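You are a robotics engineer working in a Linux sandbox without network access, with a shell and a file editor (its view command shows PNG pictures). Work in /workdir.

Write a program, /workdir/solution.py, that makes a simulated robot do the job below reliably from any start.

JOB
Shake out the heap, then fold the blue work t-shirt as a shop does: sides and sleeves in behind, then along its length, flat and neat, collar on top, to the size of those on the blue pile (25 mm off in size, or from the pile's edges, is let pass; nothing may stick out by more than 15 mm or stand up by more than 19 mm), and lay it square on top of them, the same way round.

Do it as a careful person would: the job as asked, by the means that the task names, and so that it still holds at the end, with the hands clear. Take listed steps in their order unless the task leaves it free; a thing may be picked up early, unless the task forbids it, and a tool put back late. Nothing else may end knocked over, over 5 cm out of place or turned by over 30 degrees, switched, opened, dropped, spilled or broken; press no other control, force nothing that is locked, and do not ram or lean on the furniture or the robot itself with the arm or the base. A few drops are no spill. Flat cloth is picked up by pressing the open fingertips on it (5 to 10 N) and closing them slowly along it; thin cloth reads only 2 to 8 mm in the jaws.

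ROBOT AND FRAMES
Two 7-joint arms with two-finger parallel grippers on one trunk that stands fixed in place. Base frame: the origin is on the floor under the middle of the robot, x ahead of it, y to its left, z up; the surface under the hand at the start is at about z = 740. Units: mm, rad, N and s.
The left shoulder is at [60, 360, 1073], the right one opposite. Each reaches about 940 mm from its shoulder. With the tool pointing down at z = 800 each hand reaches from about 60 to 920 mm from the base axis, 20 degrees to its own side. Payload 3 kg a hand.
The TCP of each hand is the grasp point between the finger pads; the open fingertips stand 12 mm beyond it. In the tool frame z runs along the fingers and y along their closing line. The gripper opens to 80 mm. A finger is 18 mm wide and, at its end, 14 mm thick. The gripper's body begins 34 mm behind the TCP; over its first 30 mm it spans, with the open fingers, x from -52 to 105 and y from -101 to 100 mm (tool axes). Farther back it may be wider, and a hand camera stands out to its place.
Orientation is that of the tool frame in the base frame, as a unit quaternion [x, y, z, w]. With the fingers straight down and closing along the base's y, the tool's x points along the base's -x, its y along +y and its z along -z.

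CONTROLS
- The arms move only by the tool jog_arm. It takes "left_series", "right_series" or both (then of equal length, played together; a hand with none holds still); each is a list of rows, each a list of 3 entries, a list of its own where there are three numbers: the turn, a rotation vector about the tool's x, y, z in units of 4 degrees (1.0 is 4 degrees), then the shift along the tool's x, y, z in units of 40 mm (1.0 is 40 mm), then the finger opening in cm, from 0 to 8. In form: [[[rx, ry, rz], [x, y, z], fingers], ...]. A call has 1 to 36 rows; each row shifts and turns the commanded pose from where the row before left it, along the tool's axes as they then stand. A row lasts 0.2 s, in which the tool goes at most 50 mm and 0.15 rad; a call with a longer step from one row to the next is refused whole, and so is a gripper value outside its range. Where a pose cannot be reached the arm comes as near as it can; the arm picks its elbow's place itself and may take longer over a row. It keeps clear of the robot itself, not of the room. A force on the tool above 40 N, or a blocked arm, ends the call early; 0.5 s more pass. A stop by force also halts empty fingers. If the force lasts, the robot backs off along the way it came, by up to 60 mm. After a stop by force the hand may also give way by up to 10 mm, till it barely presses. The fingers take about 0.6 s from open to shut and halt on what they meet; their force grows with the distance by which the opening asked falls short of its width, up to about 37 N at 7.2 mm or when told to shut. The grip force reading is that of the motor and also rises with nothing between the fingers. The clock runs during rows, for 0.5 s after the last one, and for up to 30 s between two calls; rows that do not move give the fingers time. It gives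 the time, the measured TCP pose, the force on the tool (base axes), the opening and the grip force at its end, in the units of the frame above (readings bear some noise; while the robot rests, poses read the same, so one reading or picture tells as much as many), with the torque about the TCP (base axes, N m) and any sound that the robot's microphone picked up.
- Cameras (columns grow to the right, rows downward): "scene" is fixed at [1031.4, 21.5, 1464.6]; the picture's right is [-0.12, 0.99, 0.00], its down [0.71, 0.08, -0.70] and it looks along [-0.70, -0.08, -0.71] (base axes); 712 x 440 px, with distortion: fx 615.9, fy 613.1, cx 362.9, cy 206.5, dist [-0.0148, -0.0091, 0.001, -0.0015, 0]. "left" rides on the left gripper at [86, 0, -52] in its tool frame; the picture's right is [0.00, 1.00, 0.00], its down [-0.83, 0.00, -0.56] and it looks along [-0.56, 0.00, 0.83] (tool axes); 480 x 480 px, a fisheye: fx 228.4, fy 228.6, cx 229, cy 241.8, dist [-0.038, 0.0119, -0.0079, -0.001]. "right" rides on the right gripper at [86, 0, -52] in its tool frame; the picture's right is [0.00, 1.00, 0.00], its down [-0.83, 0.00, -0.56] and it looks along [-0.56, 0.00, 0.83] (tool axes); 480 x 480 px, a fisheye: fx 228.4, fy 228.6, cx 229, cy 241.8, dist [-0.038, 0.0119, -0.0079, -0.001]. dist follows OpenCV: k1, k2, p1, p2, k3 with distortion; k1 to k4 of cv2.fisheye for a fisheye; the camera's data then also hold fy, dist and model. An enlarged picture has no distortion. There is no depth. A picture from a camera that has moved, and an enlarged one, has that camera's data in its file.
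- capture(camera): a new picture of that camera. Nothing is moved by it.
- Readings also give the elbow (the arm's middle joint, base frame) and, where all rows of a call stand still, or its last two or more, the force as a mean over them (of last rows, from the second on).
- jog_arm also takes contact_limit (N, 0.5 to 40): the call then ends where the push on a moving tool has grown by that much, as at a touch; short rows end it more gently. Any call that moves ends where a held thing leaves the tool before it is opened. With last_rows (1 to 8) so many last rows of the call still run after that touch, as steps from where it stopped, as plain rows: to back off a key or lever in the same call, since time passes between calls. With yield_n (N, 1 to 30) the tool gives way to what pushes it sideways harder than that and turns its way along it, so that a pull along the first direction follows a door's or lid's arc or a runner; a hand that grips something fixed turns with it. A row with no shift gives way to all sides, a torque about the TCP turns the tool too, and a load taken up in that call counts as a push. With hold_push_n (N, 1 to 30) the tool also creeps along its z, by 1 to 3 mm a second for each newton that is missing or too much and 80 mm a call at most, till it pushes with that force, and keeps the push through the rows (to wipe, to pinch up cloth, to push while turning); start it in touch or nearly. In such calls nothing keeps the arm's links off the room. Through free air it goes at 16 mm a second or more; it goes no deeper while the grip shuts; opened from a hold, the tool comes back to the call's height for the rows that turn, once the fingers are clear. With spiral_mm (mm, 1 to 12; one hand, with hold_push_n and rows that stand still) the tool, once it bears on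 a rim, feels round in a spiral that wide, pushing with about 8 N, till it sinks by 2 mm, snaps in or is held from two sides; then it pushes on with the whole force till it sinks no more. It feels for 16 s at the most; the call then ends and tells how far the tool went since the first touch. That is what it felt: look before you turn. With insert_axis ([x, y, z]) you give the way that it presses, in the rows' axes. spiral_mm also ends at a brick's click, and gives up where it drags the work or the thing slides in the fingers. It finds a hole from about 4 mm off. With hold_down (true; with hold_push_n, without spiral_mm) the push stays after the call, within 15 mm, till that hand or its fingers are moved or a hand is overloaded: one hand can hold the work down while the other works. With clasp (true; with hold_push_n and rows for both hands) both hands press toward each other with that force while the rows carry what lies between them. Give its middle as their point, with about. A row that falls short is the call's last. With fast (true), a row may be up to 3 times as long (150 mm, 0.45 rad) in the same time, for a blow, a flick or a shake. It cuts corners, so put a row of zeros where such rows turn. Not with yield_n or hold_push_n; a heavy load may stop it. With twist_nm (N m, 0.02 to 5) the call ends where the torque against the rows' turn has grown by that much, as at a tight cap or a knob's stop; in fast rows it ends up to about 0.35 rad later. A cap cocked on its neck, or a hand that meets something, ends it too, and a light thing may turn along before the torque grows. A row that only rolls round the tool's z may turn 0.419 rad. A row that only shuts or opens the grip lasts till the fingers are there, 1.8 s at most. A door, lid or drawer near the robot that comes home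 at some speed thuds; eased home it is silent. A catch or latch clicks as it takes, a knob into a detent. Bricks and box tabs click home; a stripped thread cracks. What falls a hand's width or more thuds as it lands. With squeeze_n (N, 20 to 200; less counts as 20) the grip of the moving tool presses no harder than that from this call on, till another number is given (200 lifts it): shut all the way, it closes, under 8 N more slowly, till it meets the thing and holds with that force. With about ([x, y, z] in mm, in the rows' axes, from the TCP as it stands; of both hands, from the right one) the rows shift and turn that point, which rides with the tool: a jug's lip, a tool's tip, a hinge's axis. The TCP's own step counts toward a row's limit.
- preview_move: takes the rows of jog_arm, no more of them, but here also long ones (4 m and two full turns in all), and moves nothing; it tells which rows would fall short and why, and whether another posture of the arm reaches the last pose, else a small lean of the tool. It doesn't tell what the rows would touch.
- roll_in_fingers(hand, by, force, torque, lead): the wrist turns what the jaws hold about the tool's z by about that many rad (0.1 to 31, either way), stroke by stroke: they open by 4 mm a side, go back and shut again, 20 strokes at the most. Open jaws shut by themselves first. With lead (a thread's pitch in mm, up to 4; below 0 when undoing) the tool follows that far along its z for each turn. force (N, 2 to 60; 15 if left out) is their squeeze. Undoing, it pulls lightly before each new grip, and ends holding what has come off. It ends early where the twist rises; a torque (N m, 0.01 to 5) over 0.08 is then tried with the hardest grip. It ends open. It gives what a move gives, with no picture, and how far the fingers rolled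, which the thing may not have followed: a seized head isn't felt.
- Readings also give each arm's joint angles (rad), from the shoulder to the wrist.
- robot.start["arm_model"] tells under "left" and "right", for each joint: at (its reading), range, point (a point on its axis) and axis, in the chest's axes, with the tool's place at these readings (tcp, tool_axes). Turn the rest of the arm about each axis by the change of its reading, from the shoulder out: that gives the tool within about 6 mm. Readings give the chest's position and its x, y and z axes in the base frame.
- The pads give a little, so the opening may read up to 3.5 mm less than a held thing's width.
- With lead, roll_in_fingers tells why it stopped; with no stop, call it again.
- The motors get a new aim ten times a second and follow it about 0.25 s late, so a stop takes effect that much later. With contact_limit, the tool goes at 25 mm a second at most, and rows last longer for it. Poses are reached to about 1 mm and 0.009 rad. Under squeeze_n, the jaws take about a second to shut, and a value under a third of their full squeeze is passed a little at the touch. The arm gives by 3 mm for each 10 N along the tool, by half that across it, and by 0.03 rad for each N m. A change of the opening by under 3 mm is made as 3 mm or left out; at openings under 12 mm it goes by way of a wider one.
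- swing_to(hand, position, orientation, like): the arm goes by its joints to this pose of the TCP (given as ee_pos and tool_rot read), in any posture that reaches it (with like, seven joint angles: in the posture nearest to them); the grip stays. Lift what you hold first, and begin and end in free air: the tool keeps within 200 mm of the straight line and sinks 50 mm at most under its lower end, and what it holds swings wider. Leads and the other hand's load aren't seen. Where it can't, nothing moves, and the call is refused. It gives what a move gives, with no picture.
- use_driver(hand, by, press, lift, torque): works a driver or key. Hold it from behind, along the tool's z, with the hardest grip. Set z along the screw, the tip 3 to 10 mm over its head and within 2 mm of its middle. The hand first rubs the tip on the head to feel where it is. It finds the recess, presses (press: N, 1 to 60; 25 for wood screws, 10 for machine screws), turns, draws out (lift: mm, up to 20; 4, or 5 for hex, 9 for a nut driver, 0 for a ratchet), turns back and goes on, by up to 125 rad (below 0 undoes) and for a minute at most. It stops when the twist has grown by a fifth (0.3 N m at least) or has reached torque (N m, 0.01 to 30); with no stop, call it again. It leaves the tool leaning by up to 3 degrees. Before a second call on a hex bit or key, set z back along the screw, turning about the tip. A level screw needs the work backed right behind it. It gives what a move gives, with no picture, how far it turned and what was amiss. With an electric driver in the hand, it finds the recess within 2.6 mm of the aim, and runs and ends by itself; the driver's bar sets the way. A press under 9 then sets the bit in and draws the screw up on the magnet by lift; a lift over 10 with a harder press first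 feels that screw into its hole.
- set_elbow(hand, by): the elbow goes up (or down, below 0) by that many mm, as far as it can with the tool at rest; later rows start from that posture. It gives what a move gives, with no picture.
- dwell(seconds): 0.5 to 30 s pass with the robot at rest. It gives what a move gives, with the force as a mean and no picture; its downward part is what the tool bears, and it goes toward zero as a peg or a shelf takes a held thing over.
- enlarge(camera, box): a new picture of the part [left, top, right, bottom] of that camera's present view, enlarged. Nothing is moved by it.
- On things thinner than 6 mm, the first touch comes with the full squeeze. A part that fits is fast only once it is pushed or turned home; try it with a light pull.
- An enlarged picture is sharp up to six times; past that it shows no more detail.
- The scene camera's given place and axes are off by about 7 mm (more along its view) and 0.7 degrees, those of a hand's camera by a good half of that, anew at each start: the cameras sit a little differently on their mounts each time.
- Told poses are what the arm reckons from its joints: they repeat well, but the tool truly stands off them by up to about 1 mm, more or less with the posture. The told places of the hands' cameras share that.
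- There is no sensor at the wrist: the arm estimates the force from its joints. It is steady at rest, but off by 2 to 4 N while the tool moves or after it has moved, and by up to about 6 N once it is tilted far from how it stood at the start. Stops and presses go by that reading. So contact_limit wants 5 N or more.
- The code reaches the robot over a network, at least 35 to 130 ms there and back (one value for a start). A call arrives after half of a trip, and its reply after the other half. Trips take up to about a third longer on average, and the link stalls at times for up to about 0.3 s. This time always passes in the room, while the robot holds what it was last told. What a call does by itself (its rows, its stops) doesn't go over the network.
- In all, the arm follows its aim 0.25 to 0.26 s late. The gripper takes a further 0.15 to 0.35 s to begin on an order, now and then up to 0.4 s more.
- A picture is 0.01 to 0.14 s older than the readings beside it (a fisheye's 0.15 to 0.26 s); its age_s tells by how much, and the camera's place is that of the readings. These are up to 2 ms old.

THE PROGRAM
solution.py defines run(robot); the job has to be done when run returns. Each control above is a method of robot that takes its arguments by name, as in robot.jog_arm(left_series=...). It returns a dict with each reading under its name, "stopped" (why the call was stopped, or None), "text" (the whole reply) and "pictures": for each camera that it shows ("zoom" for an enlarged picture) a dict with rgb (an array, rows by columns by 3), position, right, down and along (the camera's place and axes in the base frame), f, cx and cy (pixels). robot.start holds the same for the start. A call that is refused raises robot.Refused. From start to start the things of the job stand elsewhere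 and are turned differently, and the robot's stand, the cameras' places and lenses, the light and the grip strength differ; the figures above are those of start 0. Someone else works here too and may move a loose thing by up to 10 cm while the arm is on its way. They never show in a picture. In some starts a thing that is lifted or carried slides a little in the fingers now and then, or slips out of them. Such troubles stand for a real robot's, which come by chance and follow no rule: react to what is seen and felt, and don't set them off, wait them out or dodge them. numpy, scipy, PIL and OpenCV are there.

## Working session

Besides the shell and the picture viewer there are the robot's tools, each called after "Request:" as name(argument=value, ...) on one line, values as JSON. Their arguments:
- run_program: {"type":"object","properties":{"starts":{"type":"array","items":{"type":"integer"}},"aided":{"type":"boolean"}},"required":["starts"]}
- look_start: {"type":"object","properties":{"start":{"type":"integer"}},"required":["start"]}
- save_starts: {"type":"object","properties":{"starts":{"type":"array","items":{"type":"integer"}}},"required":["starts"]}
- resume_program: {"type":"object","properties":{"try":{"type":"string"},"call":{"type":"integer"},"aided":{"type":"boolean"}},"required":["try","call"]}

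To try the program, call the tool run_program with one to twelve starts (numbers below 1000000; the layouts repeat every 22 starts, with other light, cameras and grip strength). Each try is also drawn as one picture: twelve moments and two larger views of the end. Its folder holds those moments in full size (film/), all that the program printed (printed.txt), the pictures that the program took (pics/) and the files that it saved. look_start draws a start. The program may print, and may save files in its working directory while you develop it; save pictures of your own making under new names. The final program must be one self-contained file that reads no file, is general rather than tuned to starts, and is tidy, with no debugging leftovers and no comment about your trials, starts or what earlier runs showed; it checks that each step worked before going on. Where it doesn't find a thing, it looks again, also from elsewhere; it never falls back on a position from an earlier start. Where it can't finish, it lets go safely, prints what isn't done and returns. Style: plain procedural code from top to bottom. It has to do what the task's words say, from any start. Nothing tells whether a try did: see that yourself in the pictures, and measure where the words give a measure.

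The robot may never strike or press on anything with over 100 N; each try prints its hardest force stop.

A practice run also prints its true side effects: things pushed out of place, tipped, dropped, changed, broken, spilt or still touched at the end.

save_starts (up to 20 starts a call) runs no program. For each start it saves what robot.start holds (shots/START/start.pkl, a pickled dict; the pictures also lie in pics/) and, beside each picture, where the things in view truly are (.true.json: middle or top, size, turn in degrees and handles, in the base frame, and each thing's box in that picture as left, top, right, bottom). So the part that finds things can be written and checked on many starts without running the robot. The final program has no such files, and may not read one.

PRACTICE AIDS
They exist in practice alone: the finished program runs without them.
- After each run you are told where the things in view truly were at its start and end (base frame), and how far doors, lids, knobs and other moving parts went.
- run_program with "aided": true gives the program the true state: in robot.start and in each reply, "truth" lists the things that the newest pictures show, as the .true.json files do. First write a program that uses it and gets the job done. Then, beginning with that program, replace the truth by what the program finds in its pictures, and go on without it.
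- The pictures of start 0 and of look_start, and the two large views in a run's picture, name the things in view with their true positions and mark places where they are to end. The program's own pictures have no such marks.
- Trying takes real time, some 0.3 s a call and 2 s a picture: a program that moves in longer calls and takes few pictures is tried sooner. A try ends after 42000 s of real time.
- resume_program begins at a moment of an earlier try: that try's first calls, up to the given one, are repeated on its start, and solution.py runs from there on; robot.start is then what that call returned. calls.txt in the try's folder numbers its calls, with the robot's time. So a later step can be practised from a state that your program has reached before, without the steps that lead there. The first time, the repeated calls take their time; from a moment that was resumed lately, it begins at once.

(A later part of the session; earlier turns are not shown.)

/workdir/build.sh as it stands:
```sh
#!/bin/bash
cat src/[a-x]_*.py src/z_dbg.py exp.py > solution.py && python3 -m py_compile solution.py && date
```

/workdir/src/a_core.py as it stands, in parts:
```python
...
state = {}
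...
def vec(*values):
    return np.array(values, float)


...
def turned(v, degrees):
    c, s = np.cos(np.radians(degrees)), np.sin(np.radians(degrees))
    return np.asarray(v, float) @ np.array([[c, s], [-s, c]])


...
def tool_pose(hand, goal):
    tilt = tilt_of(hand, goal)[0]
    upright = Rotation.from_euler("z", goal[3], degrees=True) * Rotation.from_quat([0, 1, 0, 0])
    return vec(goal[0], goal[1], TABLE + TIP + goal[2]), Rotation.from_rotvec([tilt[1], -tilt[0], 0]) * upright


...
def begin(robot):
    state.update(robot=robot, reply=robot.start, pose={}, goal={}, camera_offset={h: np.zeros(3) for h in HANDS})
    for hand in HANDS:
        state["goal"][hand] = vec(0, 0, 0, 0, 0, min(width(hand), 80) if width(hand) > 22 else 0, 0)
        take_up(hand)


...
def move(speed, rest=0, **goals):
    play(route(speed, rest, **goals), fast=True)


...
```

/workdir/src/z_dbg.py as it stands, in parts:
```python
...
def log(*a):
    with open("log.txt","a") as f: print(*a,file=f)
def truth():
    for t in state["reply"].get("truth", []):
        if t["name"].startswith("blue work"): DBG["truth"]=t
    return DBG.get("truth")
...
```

```bash
cd /workdir && for r in 013 014 015 016; do echo == $r; ls runs/${r}_start3 | tr '\n' ' '; echo; cut -c1-250 runs/${r}_start3/log.txt | sed 's/ own .*//' | head -40; done
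```

```text
== 013
calls.txt d01_lift.png d02_drag.png d03_step.png d04_on.png d05_end_top.png d06_end_side.png film film.png k01.pkl log.txt pics printed.txt solution.py 
   jog t=156.3 rows=7 | l [500, 249, 1081] err=[0, -1, -1] 0.3deg F=[2, 0, -1] w=80.0 q=[0.3, -0.3, -0.1, 2.4, 0.4, 1.0, -1.6] 
   jog t=158.2 rows=6 | r [529, -60, 777] err=[1, 0, 1] 0.3deg F=[0, 1, 0] w=79.7 q=[1.0, 0.6, -0.4, 2.2, 0.5, 0.5, 0.2] 
   jog t=159.2 rows=2 | r [529, -60, 764] err=[1, 0, 3] 0.5deg F=[0, 0, 8] w=79.7 q=[1.0, 0.6, -0.4, 2.1, 0.5, 0.4, 0.2] 
   jog t=162.9 rows=0 | r [530, -58, 765] err=[2, 2, 4] 0.4deg F=[2, 2, 8] w=7.4 q=[1.0, 0.6, -0.4, 2.1, 0.5, 0.5, 0.2] 
[pinched] t=162.9 wall=145
   jog t=166.5 rows=11 | r [527, -71, 778] err=[-1, -1, -4] 0.1deg F=[1, 2, 0] w=7.0 q=[1.0, 0.6, -0.4, 2.2, 0.5, 0.5, 0.2] | l [500, 99, 952] err=[0, -1, 0] 0.3deg F=[0, 0, -1] w=80.0 q=[0.4, 0.0, 0.1, 2.4, 0.6, 0.6, -1.5] 
[lift] t=166.5 wall=243
   jog t=169.2 rows=10 | r [514, -422, 774] err=[-1, -2, -3] 0.4deg F=[1, 3, -1] w=7.0 q=[0.4, 0.4, -0.4, 2.5, 0.6, 0.3, -0.5] | l [500, -61, 1052] err=[0, -1, 0] 0.3deg F=[-1, 0, -1] w=80.0 q=[0.6, 0.1, 0.2, 2.1, 0.4, 0.8, -1.1] 
[drag] t=169.2 wall=317
   jog t=172.0 rows=10 | r [510, -642, 836] err=[0, -2, -1] 0.4deg F=[0, 1, 1] w=7.0 q=[0.0, 0.4, -0.6, 2.3, 0.4, 0.5, -0.9] | l [501, -201, 1053] err=[1, -1, 1] 0.2deg F=[1, 0, -4] w=80.0 q=[0.7, 0.4, 0.2, 1.7, 0.2, 0.8, -0.8] 
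[step] t=172.0 wall=398
   jog t=174.4 rows=9 | r [502, -852, 815] err=[0, -2, 1] 0.3deg F=[1, 6, 2] w=7.4 q=[-0.4, 0.8, -0.5, 1.7, 0.5, 0.8, -1.1] 
[on] t=174.4 wall=473
   jog t=176.5 rows=3 | r [502, -852, 814] err=[0, -2, 0] 0.3deg F=[1, 0, 1] w=30.1 q=[-0.4, 0.8, -0.5, 1.7, 0.5, 0.8, -1.1] 
   jog t=177.7 rows=3 | r [502, -871, 903] err=[0, -1, -1] 0.3deg F=[1, 1, 0] w=30.4 q=[-0.4, 0.7, -0.6, 1.7, 0.4, 0.9, -1.1] 
   jog t=179.2 rows=5 | l [500, 199, 1081] err=[0, -1, -1] 0.6deg F=[1, -2, 0] w=80.0 q=[0.3, -0.3, -0.1, 2.4, 0.4, 1.0, -1.5] 
   jog t=180.9 rows=5 | r [603, -728, 1051] err=[-1, -1, -1] 0.2deg F=[0, 1, 0] w=79.7 q=[-0.1, 0.5, -0.6, 1.4, 0.2, 1.4, -0.7] 
[end] t=180.9 wall=575
   jog t=184.2 rows=9 | r [448, -398, 859] err=[-1, -2, -3] 0.4deg F=[0, 2, 0] w=79.7 q=[1.7, 0.9, -1.4, 2.7, 0.9, 0.6, 1.1] 
== 014
calls.txt d01_lift.png d02_step.png d03_on.png d04_end_top.png d05_end_side.png film film.png k01.pkl log.txt pics printed.txt solution.py 
   jog t=155.7 rows=7 | l [500, 150, 1001] err=[0, 0, -1] 0.4deg F=[2, -1, -2] w=80.0 q=[0.3, -0.1, 0.1, 2.4, 0.5, 0.8, -1.6] 
   jog t=157.6 rows=6 | r [518, -58, 775] err=[0, 0, 0] 0.4deg F=[1, 2, 0] w=63.7 q=[1.0, 0.6, -0.3, 2.2, 0.9, 0.4, -0.2] 
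   jog t=158.5 rows=2 | r [519, -58, 761] err=[1, 0, 1] 0.5deg F=[0, 1, 3] w=63.7 q=[0.9, 0.6, -0.3, 2.2, 0.9, 0.4, -0.2] 
   jog t=162.9 rows=0 | r [520, -55, 763] err=[2, 3, 3] 0.7deg F=[1, 5, 12] w=7.7 q=[0.9, 0.6, -0.3, 2.2, 0.9, 0.4, -0.2] 
[pinched] t=162.9 wall=180
   jog t=164.1 rows=3 | r [516, -73, 777] err=[-2, -3, -5] 0.8deg F=[0, 2, -1] w=7.0 q=[0.7, 0.5, -0.1, 2.2, 1.2, 0.4, -0.6] 
[lift] t=164.1 wall=217
   jog t=166.3 rows=8 | r [507, -423, 778] err=[-1, -3, -2] 0.5deg F=[1, 2, 0] w=7.0 q=[0.2, 0.5, -0.4, 2.4, 1.0, 0.7, -1.1] | l [500, -61, 1053] err=[0, -1, 1] 0.3deg F=[1, 0, -1] w=80.0 q=[0.5, 0.1, 0.3, 2.1, 0.3, 0.8, -1.1] 
   jog t=169.1 rows=11 | r [504, -642, 871] err=[0, -2, -1] 0.7deg F=[1, 3, -2] w=7.0 q=[-0.0, 0.5, -0.7, 2.1, 0.7, 1.1, -1.1] | l [500, -201, 1053] err=[0, -1, 1] 0.3deg F=[-2, 0, -1] w=80.0 q=[0.6, 0.4, 0.3, 1.7, 0.2, 0.8, -0.8] 
[step] t=169.1 wall=360
   jog t=171.6 rows=9 | r [496, -843, 815] err=[1, -1, 1] 0.5deg F=[0, 5, 0] w=7.4 q=[-0.5, 1.0, -0.6, 1.4, 0.7, 1.4, -1.3] 
[on] t=171.6 wall=443
   jog t=173.2 rows=3 | r [496, -844, 815] err=[1, -2, 1] 0.5deg F=[2, 2, 2] w=40.3 q=[-0.5, 1.0, -0.6, 1.4, 0.7, 1.4, -1.3] 
   jog t=174.4 rows=3 | r [496, -864, 905] err=[1, -2, 1] 0.6deg F=[1, 2, -1] w=40.3 q=[-0.5, 0.9, -0.7, 1.3, 0.7, 1.5, -1.2] 
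   jog t=175.9 rows=5 | l [500, 199, 1082] err=[0, -1, 0] 0.7deg F=[1, -2, -1] w=80.0 q=[0.2, -0.3, 0.0, 2.4, 0.4, 1.0, -1.6] 
   jog t=177.6 rows=5 | r [605, -728, 1051] err=[1, 0, -1] 0.5deg F=[1, 2, -1] w=80.0 q=[0.1, 0.6, -0.9, 1.4, 0.3, 1.4, -0.8] 
[end] t=177.6 wall=516
   jog t=179.4 rows=6 | r [468, -499, 850] err=[-1, -2, -2] 0.6deg F=[0, 1, 1] w=80.0 q=[0.9, 0.3, -1.1, 2.7, 0.5, 0.2, 0.4] 
== 015
calls.txt d01_step.png d02_half.png d03_on.png d04_end_top.png d05_end_side.png film film.png k01.pkl log.txt pics printed.txt solution.py views_pile.pkl views_table.pkl 
   jog t=154.9 rows=4 | l [588, 157, 941] err=[-1, -1, -1] 0.3deg F=[0, 0, 0] w=80.0 q=[0.3, 0.3, 0.1, 2.0, 0.1, 1.1, 0.3] 
   jog t=156.2 rows=3 | l [589, 46, 942] err=[0, -2, 0] 0.2deg F=[2, 1, 0] w=80.0 q=[0.4, 0.4, 0.1, 1.8, 0.1, 1.1, 0.5] 
   jog t=157.4 rows=3 | l [589, -63, 942] err=[0, -1, 0] 0.2deg F=[0, -1, -3] w=80.0 q=[0.5, 0.6, 0.2, 1.5, 0.0, 1.2, 0.6] 
   jog t=158.8 rows=4 | l [679, 48, 942] err=[0, 0, 0] 0.3deg F=[1, 1, -2] w=80.0 q=[0.4, 0.7, 0.1, 1.3, 0.0, 1.3, 0.4] 
   jog t=160.3 rows=4 | l [518, 47, 942] err=[-1, -1, 0] 0.3deg F=[3, 2, -2] w=80.0 q=[0.4, 0.3, 0.2, 2.0, 0.1, 1.0, 0.5] 
   jog t=162.5 rows=7 | l [500, 149, 1002] err=[0, -1, 0] 0.4deg F=[2, -2, -2] w=80.0 q=[0.3, -0.1, 0.1, 2.4, 0.5, 0.8, -1.6] 
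   jog t=165.0 rows=6 | r [519, -59, 775] err=[1, -1, 0] 0.5deg F=[0, 1, 1] w=63.7 q=[1.0, 0.6, -0.3, 2.2, 0.9, 0.4, -0.1] 
   jog t=166.0 rows=2 | r [520, -59, 761] err=[2, -1, 1] 0.5deg F=[-1, 0, 5] w=63.7 q=[0.9, 0.6, -0.3, 2.2, 0.9, 0.4, -0.2] 
   jog t=168.5 rows=0 | r [522, -54, 763] err=[4, 4, 3] 1.0deg F=[0, 0, 5] w=16.6 q=[0.9, 0.6, -0.3, 2.2, 0.9, 0.4, -0.2] !! stopped in row 5 (right hand): the held thing left the tool; the commanded pose is now the measured one
[pinched] t=168.5 wall=133
   jog t=170.5 rows=7 | r [507, -381, 780] err=[-1, -1, 0] 0.4deg F=[1, 2, 0] w=7.0 q=[0.4, 0.4, -0.4, 2.4, 1.0, 0.5, -0.9] | l [500, -60, 1053] err=[0, 0, 1] 0.3deg F=[1, -1, -4] w=80.0 q=[0.5, 0.1, 0.2, 2.1, 0.3, 0.8, -1.1] 
   jog t=175.2 rows=17 | r [502, -723, 980] err=[0, 1, 1] 0.4deg F=[1, 2, -2] w=7.0 q=[0.1, 0.4, -0.9, 1.9, 0.5, 1.2, -1.1] | l [501, -200, 1055] err=[1, 0, 3] 0.4deg F=[2, 0, -3] w=80.0 q=[0.6, 0.4, 0.3, 1.7, 0.2, 0.8, -0.8] 
[step] t=175.2 wall=333
   jog t=177.7 rows=9 | r [496, -814, 861] err=[-2, 1, 2] 0.3deg F=[2, 3, 0] w=7.0 q=[-0.2, 0.8, -0.7, 1.7, 0.7, 1.2, -1.3] 
[half] t=177.7 wall=404
   jog t=179.3 rows=5 | r [496, -842, 816] err=[-1, 0, 4] 0.2deg F=[0, 4, 6] w=7.0 q=[-0.3, 0.9, -0.7, 1.6, 0.7, 1.2, -1.3] 
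[on] t=179.3 wall=449
   jog t=180.9 rows=3 | r [496, -842, 814] err=[-1, 0, 2] 0.2deg F=[-1, 2, 2] w=40.0 q=[-0.3, 0.9, -0.7, 1.6, 0.7, 1.2, -1.3] 
   jog t=182.1 rows=3 | r [496, -861, 904] err=[-1, 1, 2] 0.3deg F=[1, 2, 1] w=40.0 q=[-0.3, 0.8, -0.7, 1.5, 0.7, 1.3, -1.2] 
   jog t=184.5 rows=5 | l [500, 200, 1082] err=[0, 0, 0] 0.4deg F=[0, -1, -1] w=80.0 q=[0.2, -0.3, 0.0, 2.4, 0.4, 1.0, -1.6] 
   jog t=186.0 rows=5 | r [568, -616, 993] err=[-1, 1, 1] 0.3deg F=[0, 2, 0] w=80.0 q=[0.5, 0.4, -1.0, 1.9, 0.3, 1.2, -0.6] 
   jog t=187.3 rows=3 | r [567, -726, 993] err=[-2, 1, 1] 0.3deg F=[2, 0, -1] w=80.0 q=[0.2, 0.6, -0.9, 1.7, 0.3, 1.3, -0.8] 
   jog t=188.6 rows=3 | r [568, -835, 994] err=[-1, 2, 2] 0.3deg F=[0, 1, 0] w=80.0 q=[-0.1, 0.8, -0.9, 1.3, 0.4, 1.4, -1.0] 
   jog t=190.0 rows=4 | r [658, -725, 994] err=[-1, 2, 2] 0.3deg F=[0, 1, 1] w=80.0 q=[0.0, 0.8, -0.8, 1.2, 0.4, 1.5, -0.8] 
   jog t=191.5 rows=4 | r [497, -726, 994] err=[-2, 1, 2] 0.4deg F=[0, 0, 0] w=80.0 q=[0.3, 0.4, -1.1, 1.9, 0.3, 1.2, -0.9] 
   jog t=192.9 rows=4 | r [603, -726, 1054] err=[-1, 2, 2] 0.3deg F=[-1, 3, 0] w=80.0 q=[0.1, 0.6, -0.9, 1.4, 0.3, 1.5, -0.8] 
[end] t=192.9 wall=540
   jog t=194.8 rows=6 | r [466, -497, 853] err=[-3, 0, 1] 0.4deg F=[0, 2, 0] w=80.0 q=[1.1, 0.3, -1.2, 2.7, 0.6, 0.3, 0.3] 
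== 016
calls.txt d01_hang.png d02_over.png d03_end_top.png d04_end_side.png film film.png k01.pkl k02.pkl log.txt pics printed.txt solution.py views_pile.pkl 
   jog t=156.2 rows=8 | l [500, 198, 1052] err=[0, -2, 0] 0.4deg F=[2, 1, -1] w=80.0 q=[0.3, -0.2, 0.1, 2.4, 0.0, 1.0, 0.3] | r [508, -919, 772] err=[2, 0, 0] 0.4deg F=[1, 2, -1] w=79.7 q=[1.7, -1.3, -2.3, 1.2, -0.8, 1.2, -2.1] 
   jog t=157.2 rows=2 | r [508, -919, 755] err=[2, 0, 0] 0.5deg F=[0, 0, 0] w=79.7 q=[1.7, -1.3, -2.3, 1.2, -0.8, 1.1, -2.1] 
   jog t=161.1 rows=17 | r [531, -455, 755] err=[1, -1, 0] 0.4deg F=[1, -1, 0] w=79.7 q=[1.8, -0.9, -2.2, 2.3, -1.1, 0.6, -1.1] 
   jog t=162.5 rows=4 | r [529, -479, 903] err=[0, 0, 1] 0.3deg F=[2, 1, 0] w=79.7 q=[1.4, -0.7, -1.7, 2.4, -0.7, 0.8, -1.3] 
   jog t=166.1 rows=0 | r [634, -285, 1052] err=[0, 0, 0] 0.0deg F=[-1, 0, 0] w=79.7 q=[0.1, 0.2, 0.0, 1.8, 0.0, 1.3, 0.1] 
   jog t=167.3 rows=3 | r [634, -284, 1052] err=[0, 1, 0] 0.4deg F=[0, 2, 1] w=79.7 q=[0.1, 0.2, 0.0, 1.8, 0.0, 1.3, 0.1] 
[([533.0, -288.0, 777.0], -92.0), ([550.0, -288.0, 757.0], -94.0)] [([540.0, -284.0, 744.0], -93.0)]
   jog t=169.1 rows=6 | r [620, -99, 953] err=[0, 1, 1] 0.2deg F=[1, 1, 0] w=79.7 q=[0.2, 0.4, 0.3, 1.9, -0.1, 0.9, -1.1] | l [620, 178, 952] err=[0, -2, 0] 0.3deg F=[-2, 1, 0] w=80.0 q=[0.3, 0.3, 0.1, 2.0, -0.0, 0.8, -1.2] 
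   jog t=170.5 rows=3 | l [668, 149, 774] err=[0, -1, 0] 0.4deg F=[1, 0, -4] w=64.0 q=[0.2, 0.8, 0.1, 1.6, 0.0, 0.9, -1.3] | r [662, -57, 776] err=[0, 1, 1] 0.4deg F=[0, 1, -1] w=63.7 q=[0.2, 0.9, 0.3, 1.5, -0.2, 0.9, -1.1] 
   jog t=171.6 rows=2 | l [668, 148, 761] err=[0, -2, 1] 0.4deg F=[1, 1, 1] w=64.0 q=[0.2, 0.8, 0.1, 1.6, 0.0, 0.9, -1.3] | r [663, -57, 761] err=[1, 1, 1] 0.3deg F=[-2, 1, -2] w=63.7 q=[0.2, 0.9, 0.3, 1.5, -0.2, 0.9, -1.1] 
   jog t=175.0 rows=0 | l [668, 148, 759] err=[0, -2, -1] 0.5deg F=[1, 1, 5] w=15.4 q=[0.3, 0.8, 0.1, 1.6, 0.0, 0.9, -1.3] | r [662, -54, 759] err=[0, 4, -1] 0.4deg F=[0, 0, 4] w=12.8 q=[0.2, 0.9, 0.3, 1.5, -0.2, 0.9, -1.1] !! stopped in row 5 (right
   jog t=178.1 rows=0 | l [667, 147, 760] err=[0, -1, 0] 0.4deg F=[-1, 0, 9] w=10.2 q=[0.2, 0.8, 0.1, 1.6, 0.0, 0.9, -1.3] | r [662, -54, 758] err=[-1, 0, -2] 0.2deg F=[-3, 0, 11] w=7.7 q=[0.2, 0.9, 0.3, 1.5, -0.2, 0.9, -1.0] 
[pinched] t=178.1 wall=188
   jog t=181.5 rows=14 | l [416, 148, 1134] err=[-2, -2, -8] 0.6deg F=[1, -1, -1] w=9.9 q=[0.4, -0.4, 0.2, 2.4, 0.1, 1.2, -1.1] | r [411, -58, 1137] err=[0, 0, -5] 0.2deg F=[0, 2, -1] w=7.7 q=[0.3, -0.3, 0.4, 2.2, 0.1, 1.2, -0.9] 
[hang] t=181.5 wall=251
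   jog t=184.4 rows=11 | l [355, -180, 1132] err=[0, -3, -10] 0.4deg F=[0, 2, -2] w=9.9 q=[0.6, 0.2, 0.5, 1.7, -0.1, 1.3, -0.5] | r [347, -385, 1136] err=[0, 0, -6] 0.3deg F=[2, 1, 0] w=7.7 q=[0.1, -0.9, -0.1, 2.6, -0.1, 1.4, -1.5] 
[over] t=184.4 wall=301
   jog t=189.9 rows=24 | l [668, -189, 809] err=[0, 0, -2] 0.1deg F=[-4, 0, 10] w=10.2 q=[0.5, 1.2, 0.4, 1.0, -0.2, 0.8, -0.9] | r [660, -397, 807] err=[-1, 0, -4] 0.2deg F=[-1, 1, 4] w=7.7 q=[0.1, 0.7, -0.2, 1.8, 0.1, 1.0, -1.7] 
[down] t=189.9 wall=422
   jog t=192.9 rows=3 | l [668, -189, 808] err=[1, 0, -3] 0.2deg F=[-2, 0, 6] w=30.1 q=[0.5, 1.2, 0.4, 1.0, -0.2, 0.8, -0.9] | r [660, -397, 807] err=[0, 0, -4] 0.3deg F=[-1, 1, 5] w=29.4 q=[0.1, 0.7, -0.2, 1.8, 0.1, 1.0, -1.7] 
   jog t=194.3 rows=3 | l [712, -190, 892] err=[0, 0, -9] 0.6deg F=[0, -1, -2] w=30.1 q=[0.5, 1.1, 0.4, 1.0, -0.2, 0.7, -0.9] | r [704, -399, 896] err=[-1, -1, -5] 0.2deg F=[0, 1, 0] w=29.4 q=[0.1, 0.6, -0.2, 1.6, 0.1, 1.2, -1.6] 
   jog t=196.5 rows=7 | l [498, 249, 1076] err=[-2, -1, -6] 0.6deg F=[0, -1, -3] w=30.1 q=[-0.1, -0.3, 0.2, 2.4, 0.4, 1.0, -0.1] 
   jog t=198.7 rows=8 | r [592, -178, 986] err=[-1, 0, -6] 0.2deg F=[1, 2, -2] w=80.0 q=[0.5, 0.2, -0.2, 1.9, 0.1, 1.2, 0.2] 
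   jog t=199.9 rows=3 | r [592, -288, 986] err=[0, 0, -6] 0.2deg F=[1, 1, -1] w=80.0 q=[0.4, 0.2, -0.3, 2.0, 0.1, 1.1, 0.1] 
   jog t=201.1 rows=3 | r [593, -398, 987] err=[0, 0, -5] 0.0deg F=[0, 1, 0] w=80.0 q=[0.3, 0.2, -0.4, 2.0, 0.1, 1.1, -0.1] 
   jog t=202.6 rows=4 | r [682, -288, 986] err=[-1, 0, -6] 0.2deg F=[0, 1, 0] w=80.0 q=[0.4, 0.5, -0.4, 1.6, 0.2, 1.3, 0.0] 
   jog t=204.1 rows=4 | r [522, -289, 986] err=[-1, -1, -6] 0.1deg F=[1, 0, -1] w=80.0 q=[0.5, -0.0, -0.3, 2.3, 0.0, 1.1, 0.1] 
[([534.0, -288.0, 777.0], -92.0), ([550.0, -288.0, 757.0], -94.0)] [([540.0, -284.0, 744.0], -93.0)]
   jog t=206.5 rows=8 | r [548, -85, 766] err=[-1, 0, -6] 0.2deg F=[1, 1, 0] w=80.0 q=[0.7, 0.7, -0.1, 1.8, -0.4, 1.0, -0.6] 
   jog t=207.5 rows=2 | r [549, -85, 755] err=[-1, 0, -3] 0.1deg F=[-1, 1, 5] w=80.0 q=[0.7, 0.8, -0.1, 1.8, -0.4, 1.0, -0.6] 
   jog t=208.5 rows=17 | r [548, -108, 755] err=[23, 450, -3] 0.1deg F=[-1, -1, 2] w=80.0 q=[0.7, 0.7, -0.1, 1.9, -0.5, 1.0, -0.6] !! stopped in row 3 (right hand): the force on the tool passed its limit at 48 N (the readings are from after the stop)
   jog t=209.4 rows=10 | r [546, -115, 755] err=[19, 409, -167] 0.1deg F=[-1, 1, 0] w=80.0 q=[0.7, 0.7, -0.1, 1.9, -0.5, 0.9, -0.6] !! stopped in row 2 (right hand): the force on the tool passed its limit at 40 N (the readings are from after the stop
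   jog t=211.7 rows=9 | r [606, -728, 1052] err=[2, -1, 0] 0.3deg F=[0, 0, -1] w=80.0 q=[-0.1, 0.5, -0.5, 1.4, 0.1, 1.4, -0.7] 
[end] t=211.7 wall=578
   jog t=213.8 rows=6 | r [471, -498, 852] err=[2, -1, 0] 0.3deg F=[0, 1, 1] w=80.0 q=[0.5, 0.1, -0.8, 2.7, -0.1, 0.2, 0.9] 
```

```bash
cd /workdir && cp exp.py exp019.py && cat > exp.py <<'E'
import itertools
def rows_for(hand, goals):
    p,R=state["pose"][hand]; rows=[]
    for g in goals:
        q,Q=tool_pose(hand,vec(*g)); b=R.inv()
        rows.append([((b*Q).as_rotvec(degrees=True)/4).tolist(),(b.apply(q-p)/40).tolist(),5.0]); p,R=q,Q
    return rows
def run(robot):
    begin(robot)
    move(500,left=(500,300,330,0,0,50),right=(500,-300,330,0,0,50))
    k=int(round(truth()["centre"][0])); part={649:0,607:1,496:2,673:3,624:4,536:5}[k]
    C=list(itertools.product(("right","left"),(250,130,0,-130),(560,640),(0,90),(0,90,180),((0,0),(15,0),(15,-12))))
    for n,(far,y,xf,yn,yf,(pn,pf)) in enumerate(C):
        if n%6!=part: continue
        near="left" if far=="right" else "right"; sn=1 if near=="left" else -1
        def g(hand,x,dy,h,share=1.0):
            s=1 if hand=="left" else -1; yaw=-s*(yf if hand==far else yn)*share
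            t=turned([pf if hand==far else pn,0],-yaw) if (yf if hand==far else yn)!=90 else vec(15 if pn else 0,0)
            return (x,y+s*dy,h,yaw,t[0],50,t[1])
        spans=[260,260,260,260]+list(range(250,150,-10))
        dys=[170,90,40,0]+[0]*10; hs=[200,60,10,10]+[10]*10; sh=[0.5,1,1,1]+[1]*10
        S={far+"_series":rows_for(far,[g(far,xf,d,h,s) for d,h,s in zip(dys,hs,sh)]),near+"_series":rows_for(near,[g(near,xf-sp,d,h,s) for sp,d,h,s in zip(spans,dys,hs,sh)])}
        t0=time.time()
        try: txt=robot.preview_move(**S)["text"]
        except robot.Refused as e: txt="REFUSED "+str(e)
        log(repr(((far,y,xf,yn,yf,pn,pf),txt,round(time.time()-t0,1))))
E
./build.sh
```

```text
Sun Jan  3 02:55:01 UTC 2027
```

Request:
run_program(starts=[0,4,5,8,10,1], aided=true)

```text
start 0: the program ran to its end; ended at 4 s after 49 calls; force stops 0; side effects: none; picture: runs/020_start0/film.png
truly, at the start (base frame, mm): blue work t-shirt middle [649.0, -9.0, 784.0], its own corners (two of the hem, then the upper outer ends) [[631.0, 84.0, 744.0], [669.0, -18.0, 742.0], [513.0, 58.0, 752.0], [702.0, 65.0, 741.0]], the middle of its top edge [628.0, -123.0, 744.0], 12% lying open
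truly, at the end (base frame, mm): blue work t-shirt middle [649.0, -9.0, 784.0], its own corners (two of the hem, then the upper outer ends) [[631.0, 84.0, 744.0], [669.0, -18.0, 742.0], [513.0, 58.0, 752.0], [702.0, 65.0, 741.0]], the middle of its top edge [628.0, -123.0, 744.0], 12% lying open

start 4: the program ran to its end; ended at 5 s after 49 calls; force stops 0; side effects: none; picture: runs/020_start4/film.png
truly, at the start (base frame, mm): blue work t-shirt middle [607.0, -131.0, 784.0], its own corners (two of the hem, then the upper outer ends) [[598.0, -37.0, 744.0], [627.0, -142.0, 742.0], [478.0, -53.0, 752.0], [667.0, -62.0, 741.0]], the middle of its top edge [577.0, -243.0, 744.0], 12% lying open
truly, at the end (base frame, mm): blue work t-shirt middle [607.0, -131.0, 784.0], its own corners (two of the hem, then the upper outer ends) [[598.0, -37.0, 744.0], [627.0, -142.0, 742.0], [478.0, -53.0, 752.0], [667.0, -62.0, 741.0]], the middle of its top edge [577.0, -243.0, 744.0], 12% lying open

start 5: the program ran to its end; ended at 8 s after 49 calls; force stops 0; side effects: none; picture: runs/020_start5/film.png
truly, at the start (base frame, mm): blue work t-shirt middle [496.0, 8.0, 784.0], its own corners (two of the hem, then the upper outer ends) [[475.0, 101.0, 744.0], [517.0, 0.0, 742.0], [358.0, 71.0, 752.0], [547.0, 84.0, 741.0]], the middle of its top edge [479.0, -106.0, 744.0], 12% lying open
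truly, at the end (base frame, mm): blue work t-shirt middle [496.0, 8.0, 784.0], its own corners (two of the hem, then the upper outer ends) [[475.0, 101.0, 744.0], [517.0, 0.0, 742.0], [358.0, 71.0, 752.0], [547.0, 84.0, 741.0]], the middle of its top edge [479.0, -106.0, 744.0], 12% lying open

start 8: the program ran to its end; ended at 7 s after 49 calls; force stops 0; side effects: none; picture: runs/020_start8/film.png
truly, at the start (base frame, mm): blue work t-shirt middle [673.0, 89.0, 784.0], its own corners (two of the hem, then the upper outer ends) [[627.0, 173.0, 744.0], [695.0, 87.0, 742.0], [523.0, 111.0, 752.0], [701.0, 176.0, 741.0]], the middle of its top edge [689.0, -25.0, 744.0], 12% lying open
truly, at the end (base frame, mm): blue work t-shirt middle [673.0, 89.0, 784.0], its own corners (two of the hem, then the upper outer ends) [[627.0, 173.0, 744.0], [695.0, 87.0, 742.0], [523.0, 111.0, 752.0], [701.0, 176.0, 741.0]], the middle of its top edge [689.0, -25.0, 744.0], 12% lying open

start 10: the program ran to its end; ended at 4 s after 49 calls; force stops 0; side effects: none; picture: runs/020_start10/film.png
truly, at the start (base frame, mm): blue work t-shirt middle [624.0, 22.0, 784.0], its own corners (two of the hem, then the upper outer ends) [[612.0, 117.0, 744.0], [644.0, 12.0, 742.0], [493.0, 98.0, 752.0], [682.0, 93.0, 741.0]], the middle of its top edge [597.0, -90.0, 744.0], 12% lying open
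truly, at the end (base frame, mm): blue work t-shirt middle [624.0, 22.0, 784.0], its own corners (two of the hem, then the upper outer ends) [[612.0, 117.0, 744.0], [644.0, 12.0, 742.0], [493.0, 98.0, 752.0], [682.0, 93.0, 741.0]], the middle of its top edge [597.0, -90.0, 744.0], 12% lying open

start 1: the program ran to its end; ended at 7 s after 49 calls; force stops 0; side effects: none; picture: runs/020_start1/film.png
truly, at the start (base frame, mm): blue work t-shirt middle [536.0, 62.0, 784.0], its own corners (two of the hem, then the upper outer ends) [[516.0, 155.0, 744.0], [557.0, 54.0, 742.0], [398.0, 125.0, 752.0], [588.0, 139.0, 741.0]], the middle of its top edge [519.0, -52.0, 744.0], 12% lying open
truly, at the end (base frame, mm): blue work t-shirt middle [536.0, 62.0, 784.0], its own corners (two of the hem, then the upper outer ends) [[516.0, 155.0, 744.0], [557.0, 54.0, 742.0], [398.0, 125.0, 752.0], [588.0, 139.0, 741.0]], the middle of its top edge [519.0, -52.0, 744.0], 12% lying open
```

```bash
cd /workdir && head -5 runs/020_start0/log.txt | cut -c1-900; tail -3 runs/020_start1/log.txt | cut -c1-900
```

```text
   jog t=1.4 rows=2 | l [500, 300, 1082] err=[0, 0, 0] 0.2deg F=[0, 0, -1] w=49.9 q=[0.1, -0.3, 0.0, 2.4, 0.0, 1.1, 0.1] | r [500, -301, 1082] err=[0, -1, 0] 0.2deg F=[-1, -1, 0] w=49.9 q=[0.1, -0.3, 0.1, 2.4, 0.0, 1.1, 0.1] 
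(('right', 250, 560, 0, 0, 0, 0), 'left hand would fall short: row 4 (row 4: the arm would meet the other arm; short by 29.0 mm and 0.052 rad; another posture of the arm reaches the last pose)', 0.7)
(('right', 250, 560, 0, 180, 0, 0), 'left hand would fall short: row 4 (row 4: the arm would meet the other arm; short by 15.0 mm and 0.035 rad; another posture of the arm reaches the last pose)', 0.8)
(('right', 250, 560, 90, 90, 0, 0), 'left hand would fall short: row 4 (row 4: the arm would meet the other arm; short by 11.0 mm and 0.017 rad; another posture of the arm reaches the last pose)', 0.7)
(('right', 250, 640, 0, 0, 0, 0), 'left hand would fall short: row 8, 9, 10, 11, 12, 13, 14 (row 8: the arm would meet the other arm; short by 5.0 mm and 0.0 rad; another posture of the arm reaches the last pose)', 0.4)
(('left', -130, 640, 0, 90, 15, -12), 'every row is in reach', 0.2)
(('left', -130, 640, 90, 0, 15, -12), 'right hand would fall short: row 14 (row 14: the arm would meet the other arm; short by 10.0 mm and 0.0 rad; another posture of the arm reaches the last pose)', 0.5)
(('left', -130, 640, 90, 180, 15, -12), 'every row is in reach', 0.5)
```

```bash
cd /workdir && cat > pv.py <<'E'
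import glob,re,sys,collections
R={}
for f in glob.glob(f'runs/{sys.argv[1]}_*/log.txt'):
    for l in open(f):
        if l.startswith('(('):
            k,t,_=eval(l); R[k]=t
spans=[999,999,999,260]+list(range(250,150,-10))
def cell(t):
    if 'every row' in t: return ' <160'
    m=re.findall(r'\(row (\d+): ([^;]*);',t)
    if not m: return '    ?'
    r,why=min((int(a),b) for a,b in m)
    return f"{spans[r-1]:4d}"+(' ' if 'other arm' in why else '*')
cols=[(y,x) for y in (250,130,0,-130) for x in (560,640)]
print(' '*24,*[f"{y}/{x}"[:8].rjust(8) for y,x in cols])
for k in sorted({(k[0],)+k[3:] for k in R}):
    print(str(k).ljust(26),*[cell(R[(k[0],y,x)+k[1:]]).rjust(8) for y,x in cols])
print(collections.Counter(b for t in R.values() for a,b in re.findall(r'\(row (\d+): ([^;]*);',t)))
E
python3 pv.py 020
```

```text
                          250/560  250/640  130/560  130/640    0/560    0/640 -130/560 -130/640
('left', 0, 0, 0, 0)           180      180      210      220      220      230      210      220 
('left', 0, 0, 15, -12)        <160     <160     <160     <160     <160     <160     <160     <160
('left', 0, 0, 15, 0)          <160     <160     <160     <160     160      160      160      160 
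('left', 0, 90, 0, 0)          180      190      210      220      210      220      200      210 
('left', 0, 90, 15, -12)       <160     <160     <160     <160     <160     <160     <160     <160
('left', 0, 90, 15, 0)         <160     <160     <160     <160     <160     160      <160     <160
('left', 0, 180, 0, 0)         180      200      210      220      210      220      200      210 
('left', 0, 180, 15, -12)      <160     <160     <160     <160     <160     <160     <160     <160
('left', 0, 180, 15, 0)        <160     <160     <160     <160     160      170      <160     160 
('left', 90, 0, 0, 0)          180      190      210      220      220      230      200      220 
('left', 90, 0, 15, -12)       <160     160      160      160      160      160      <160     160 
('left', 90, 0, 15, 0)         200      200      210      210      190      200      180      190 
('left', 90, 90, 0, 0)         180      180      210      220      210      220      200      210 
('left', 90, 90, 15, -12)      <160     <160     160      180      180      180      <160     <160
('left', 90, 90, 15, 0)        <160     <160     <160     170      180      180      <160     <160
('left', 90, 180, 0, 0)        200      200      210      230      210      220      200      210 
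('left', 90, 180, 15, -12)     <160     160      160      160      <160     <160     <160     <160
('left', 90, 180, 15, 0)       200      210      200      200      190      190      160      180 
('right', 0, 0, 0, 0)          260      220      200      210      210      230      210      220 
('right', 0, 0, 15, -12)       <160     170      <160     <160     <160     <160     <160     <160
('right', 0, 0, 15, 0)         260      190      160      160      160      170      160      <160
('right', 0, 90, 0, 0)         260      220      200      210      220      230      210      220 
('right', 0, 90, 15, -12)      <160     <160     <160     <160     <160     <160     <160     <160
('right', 0, 90, 15, 0)        <160     <160     <160     <160     <160     <160     <160     <160
('right', 0, 180, 0, 0)        260      210      200      200      210      220      210      220 
('right', 0, 180, 15, -12)     <160     160      <160     <160     <160     <160     <160     <160
('right', 0, 180, 15, 0)       <160     180      <160     160      160      160      160      170 
('right', 90, 0, 0, 0)         260      260      210      220      220      230      210      210 
('right', 90, 0, 15, -12)      <160     <160     <160     160      <160     160      160      160 
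('right', 90, 0, 15, 0)        <160     <160     170      190      190      200      200      210 
('right', 90, 90, 0, 0)        260      220      200      210      210      220      210      220 
('right', 90, 90, 15, -12)     <160     <160     <160     <160     180      180      <160     170 
('right', 90, 90, 15, 0)       <160     <160     <160     <160     180      180      160      180 
('right', 90, 180, 0, 0)       260      210      200      210      210      220      210      220 
('right', 90, 180, 15, -12)     <160     <160     <160     <160     <160     <160     160      160 
('right', 90, 180, 15, 0)      <160     <160     <160     170      180      190      200      200 
Counter({'the arm would meet the other arm': 175})
```

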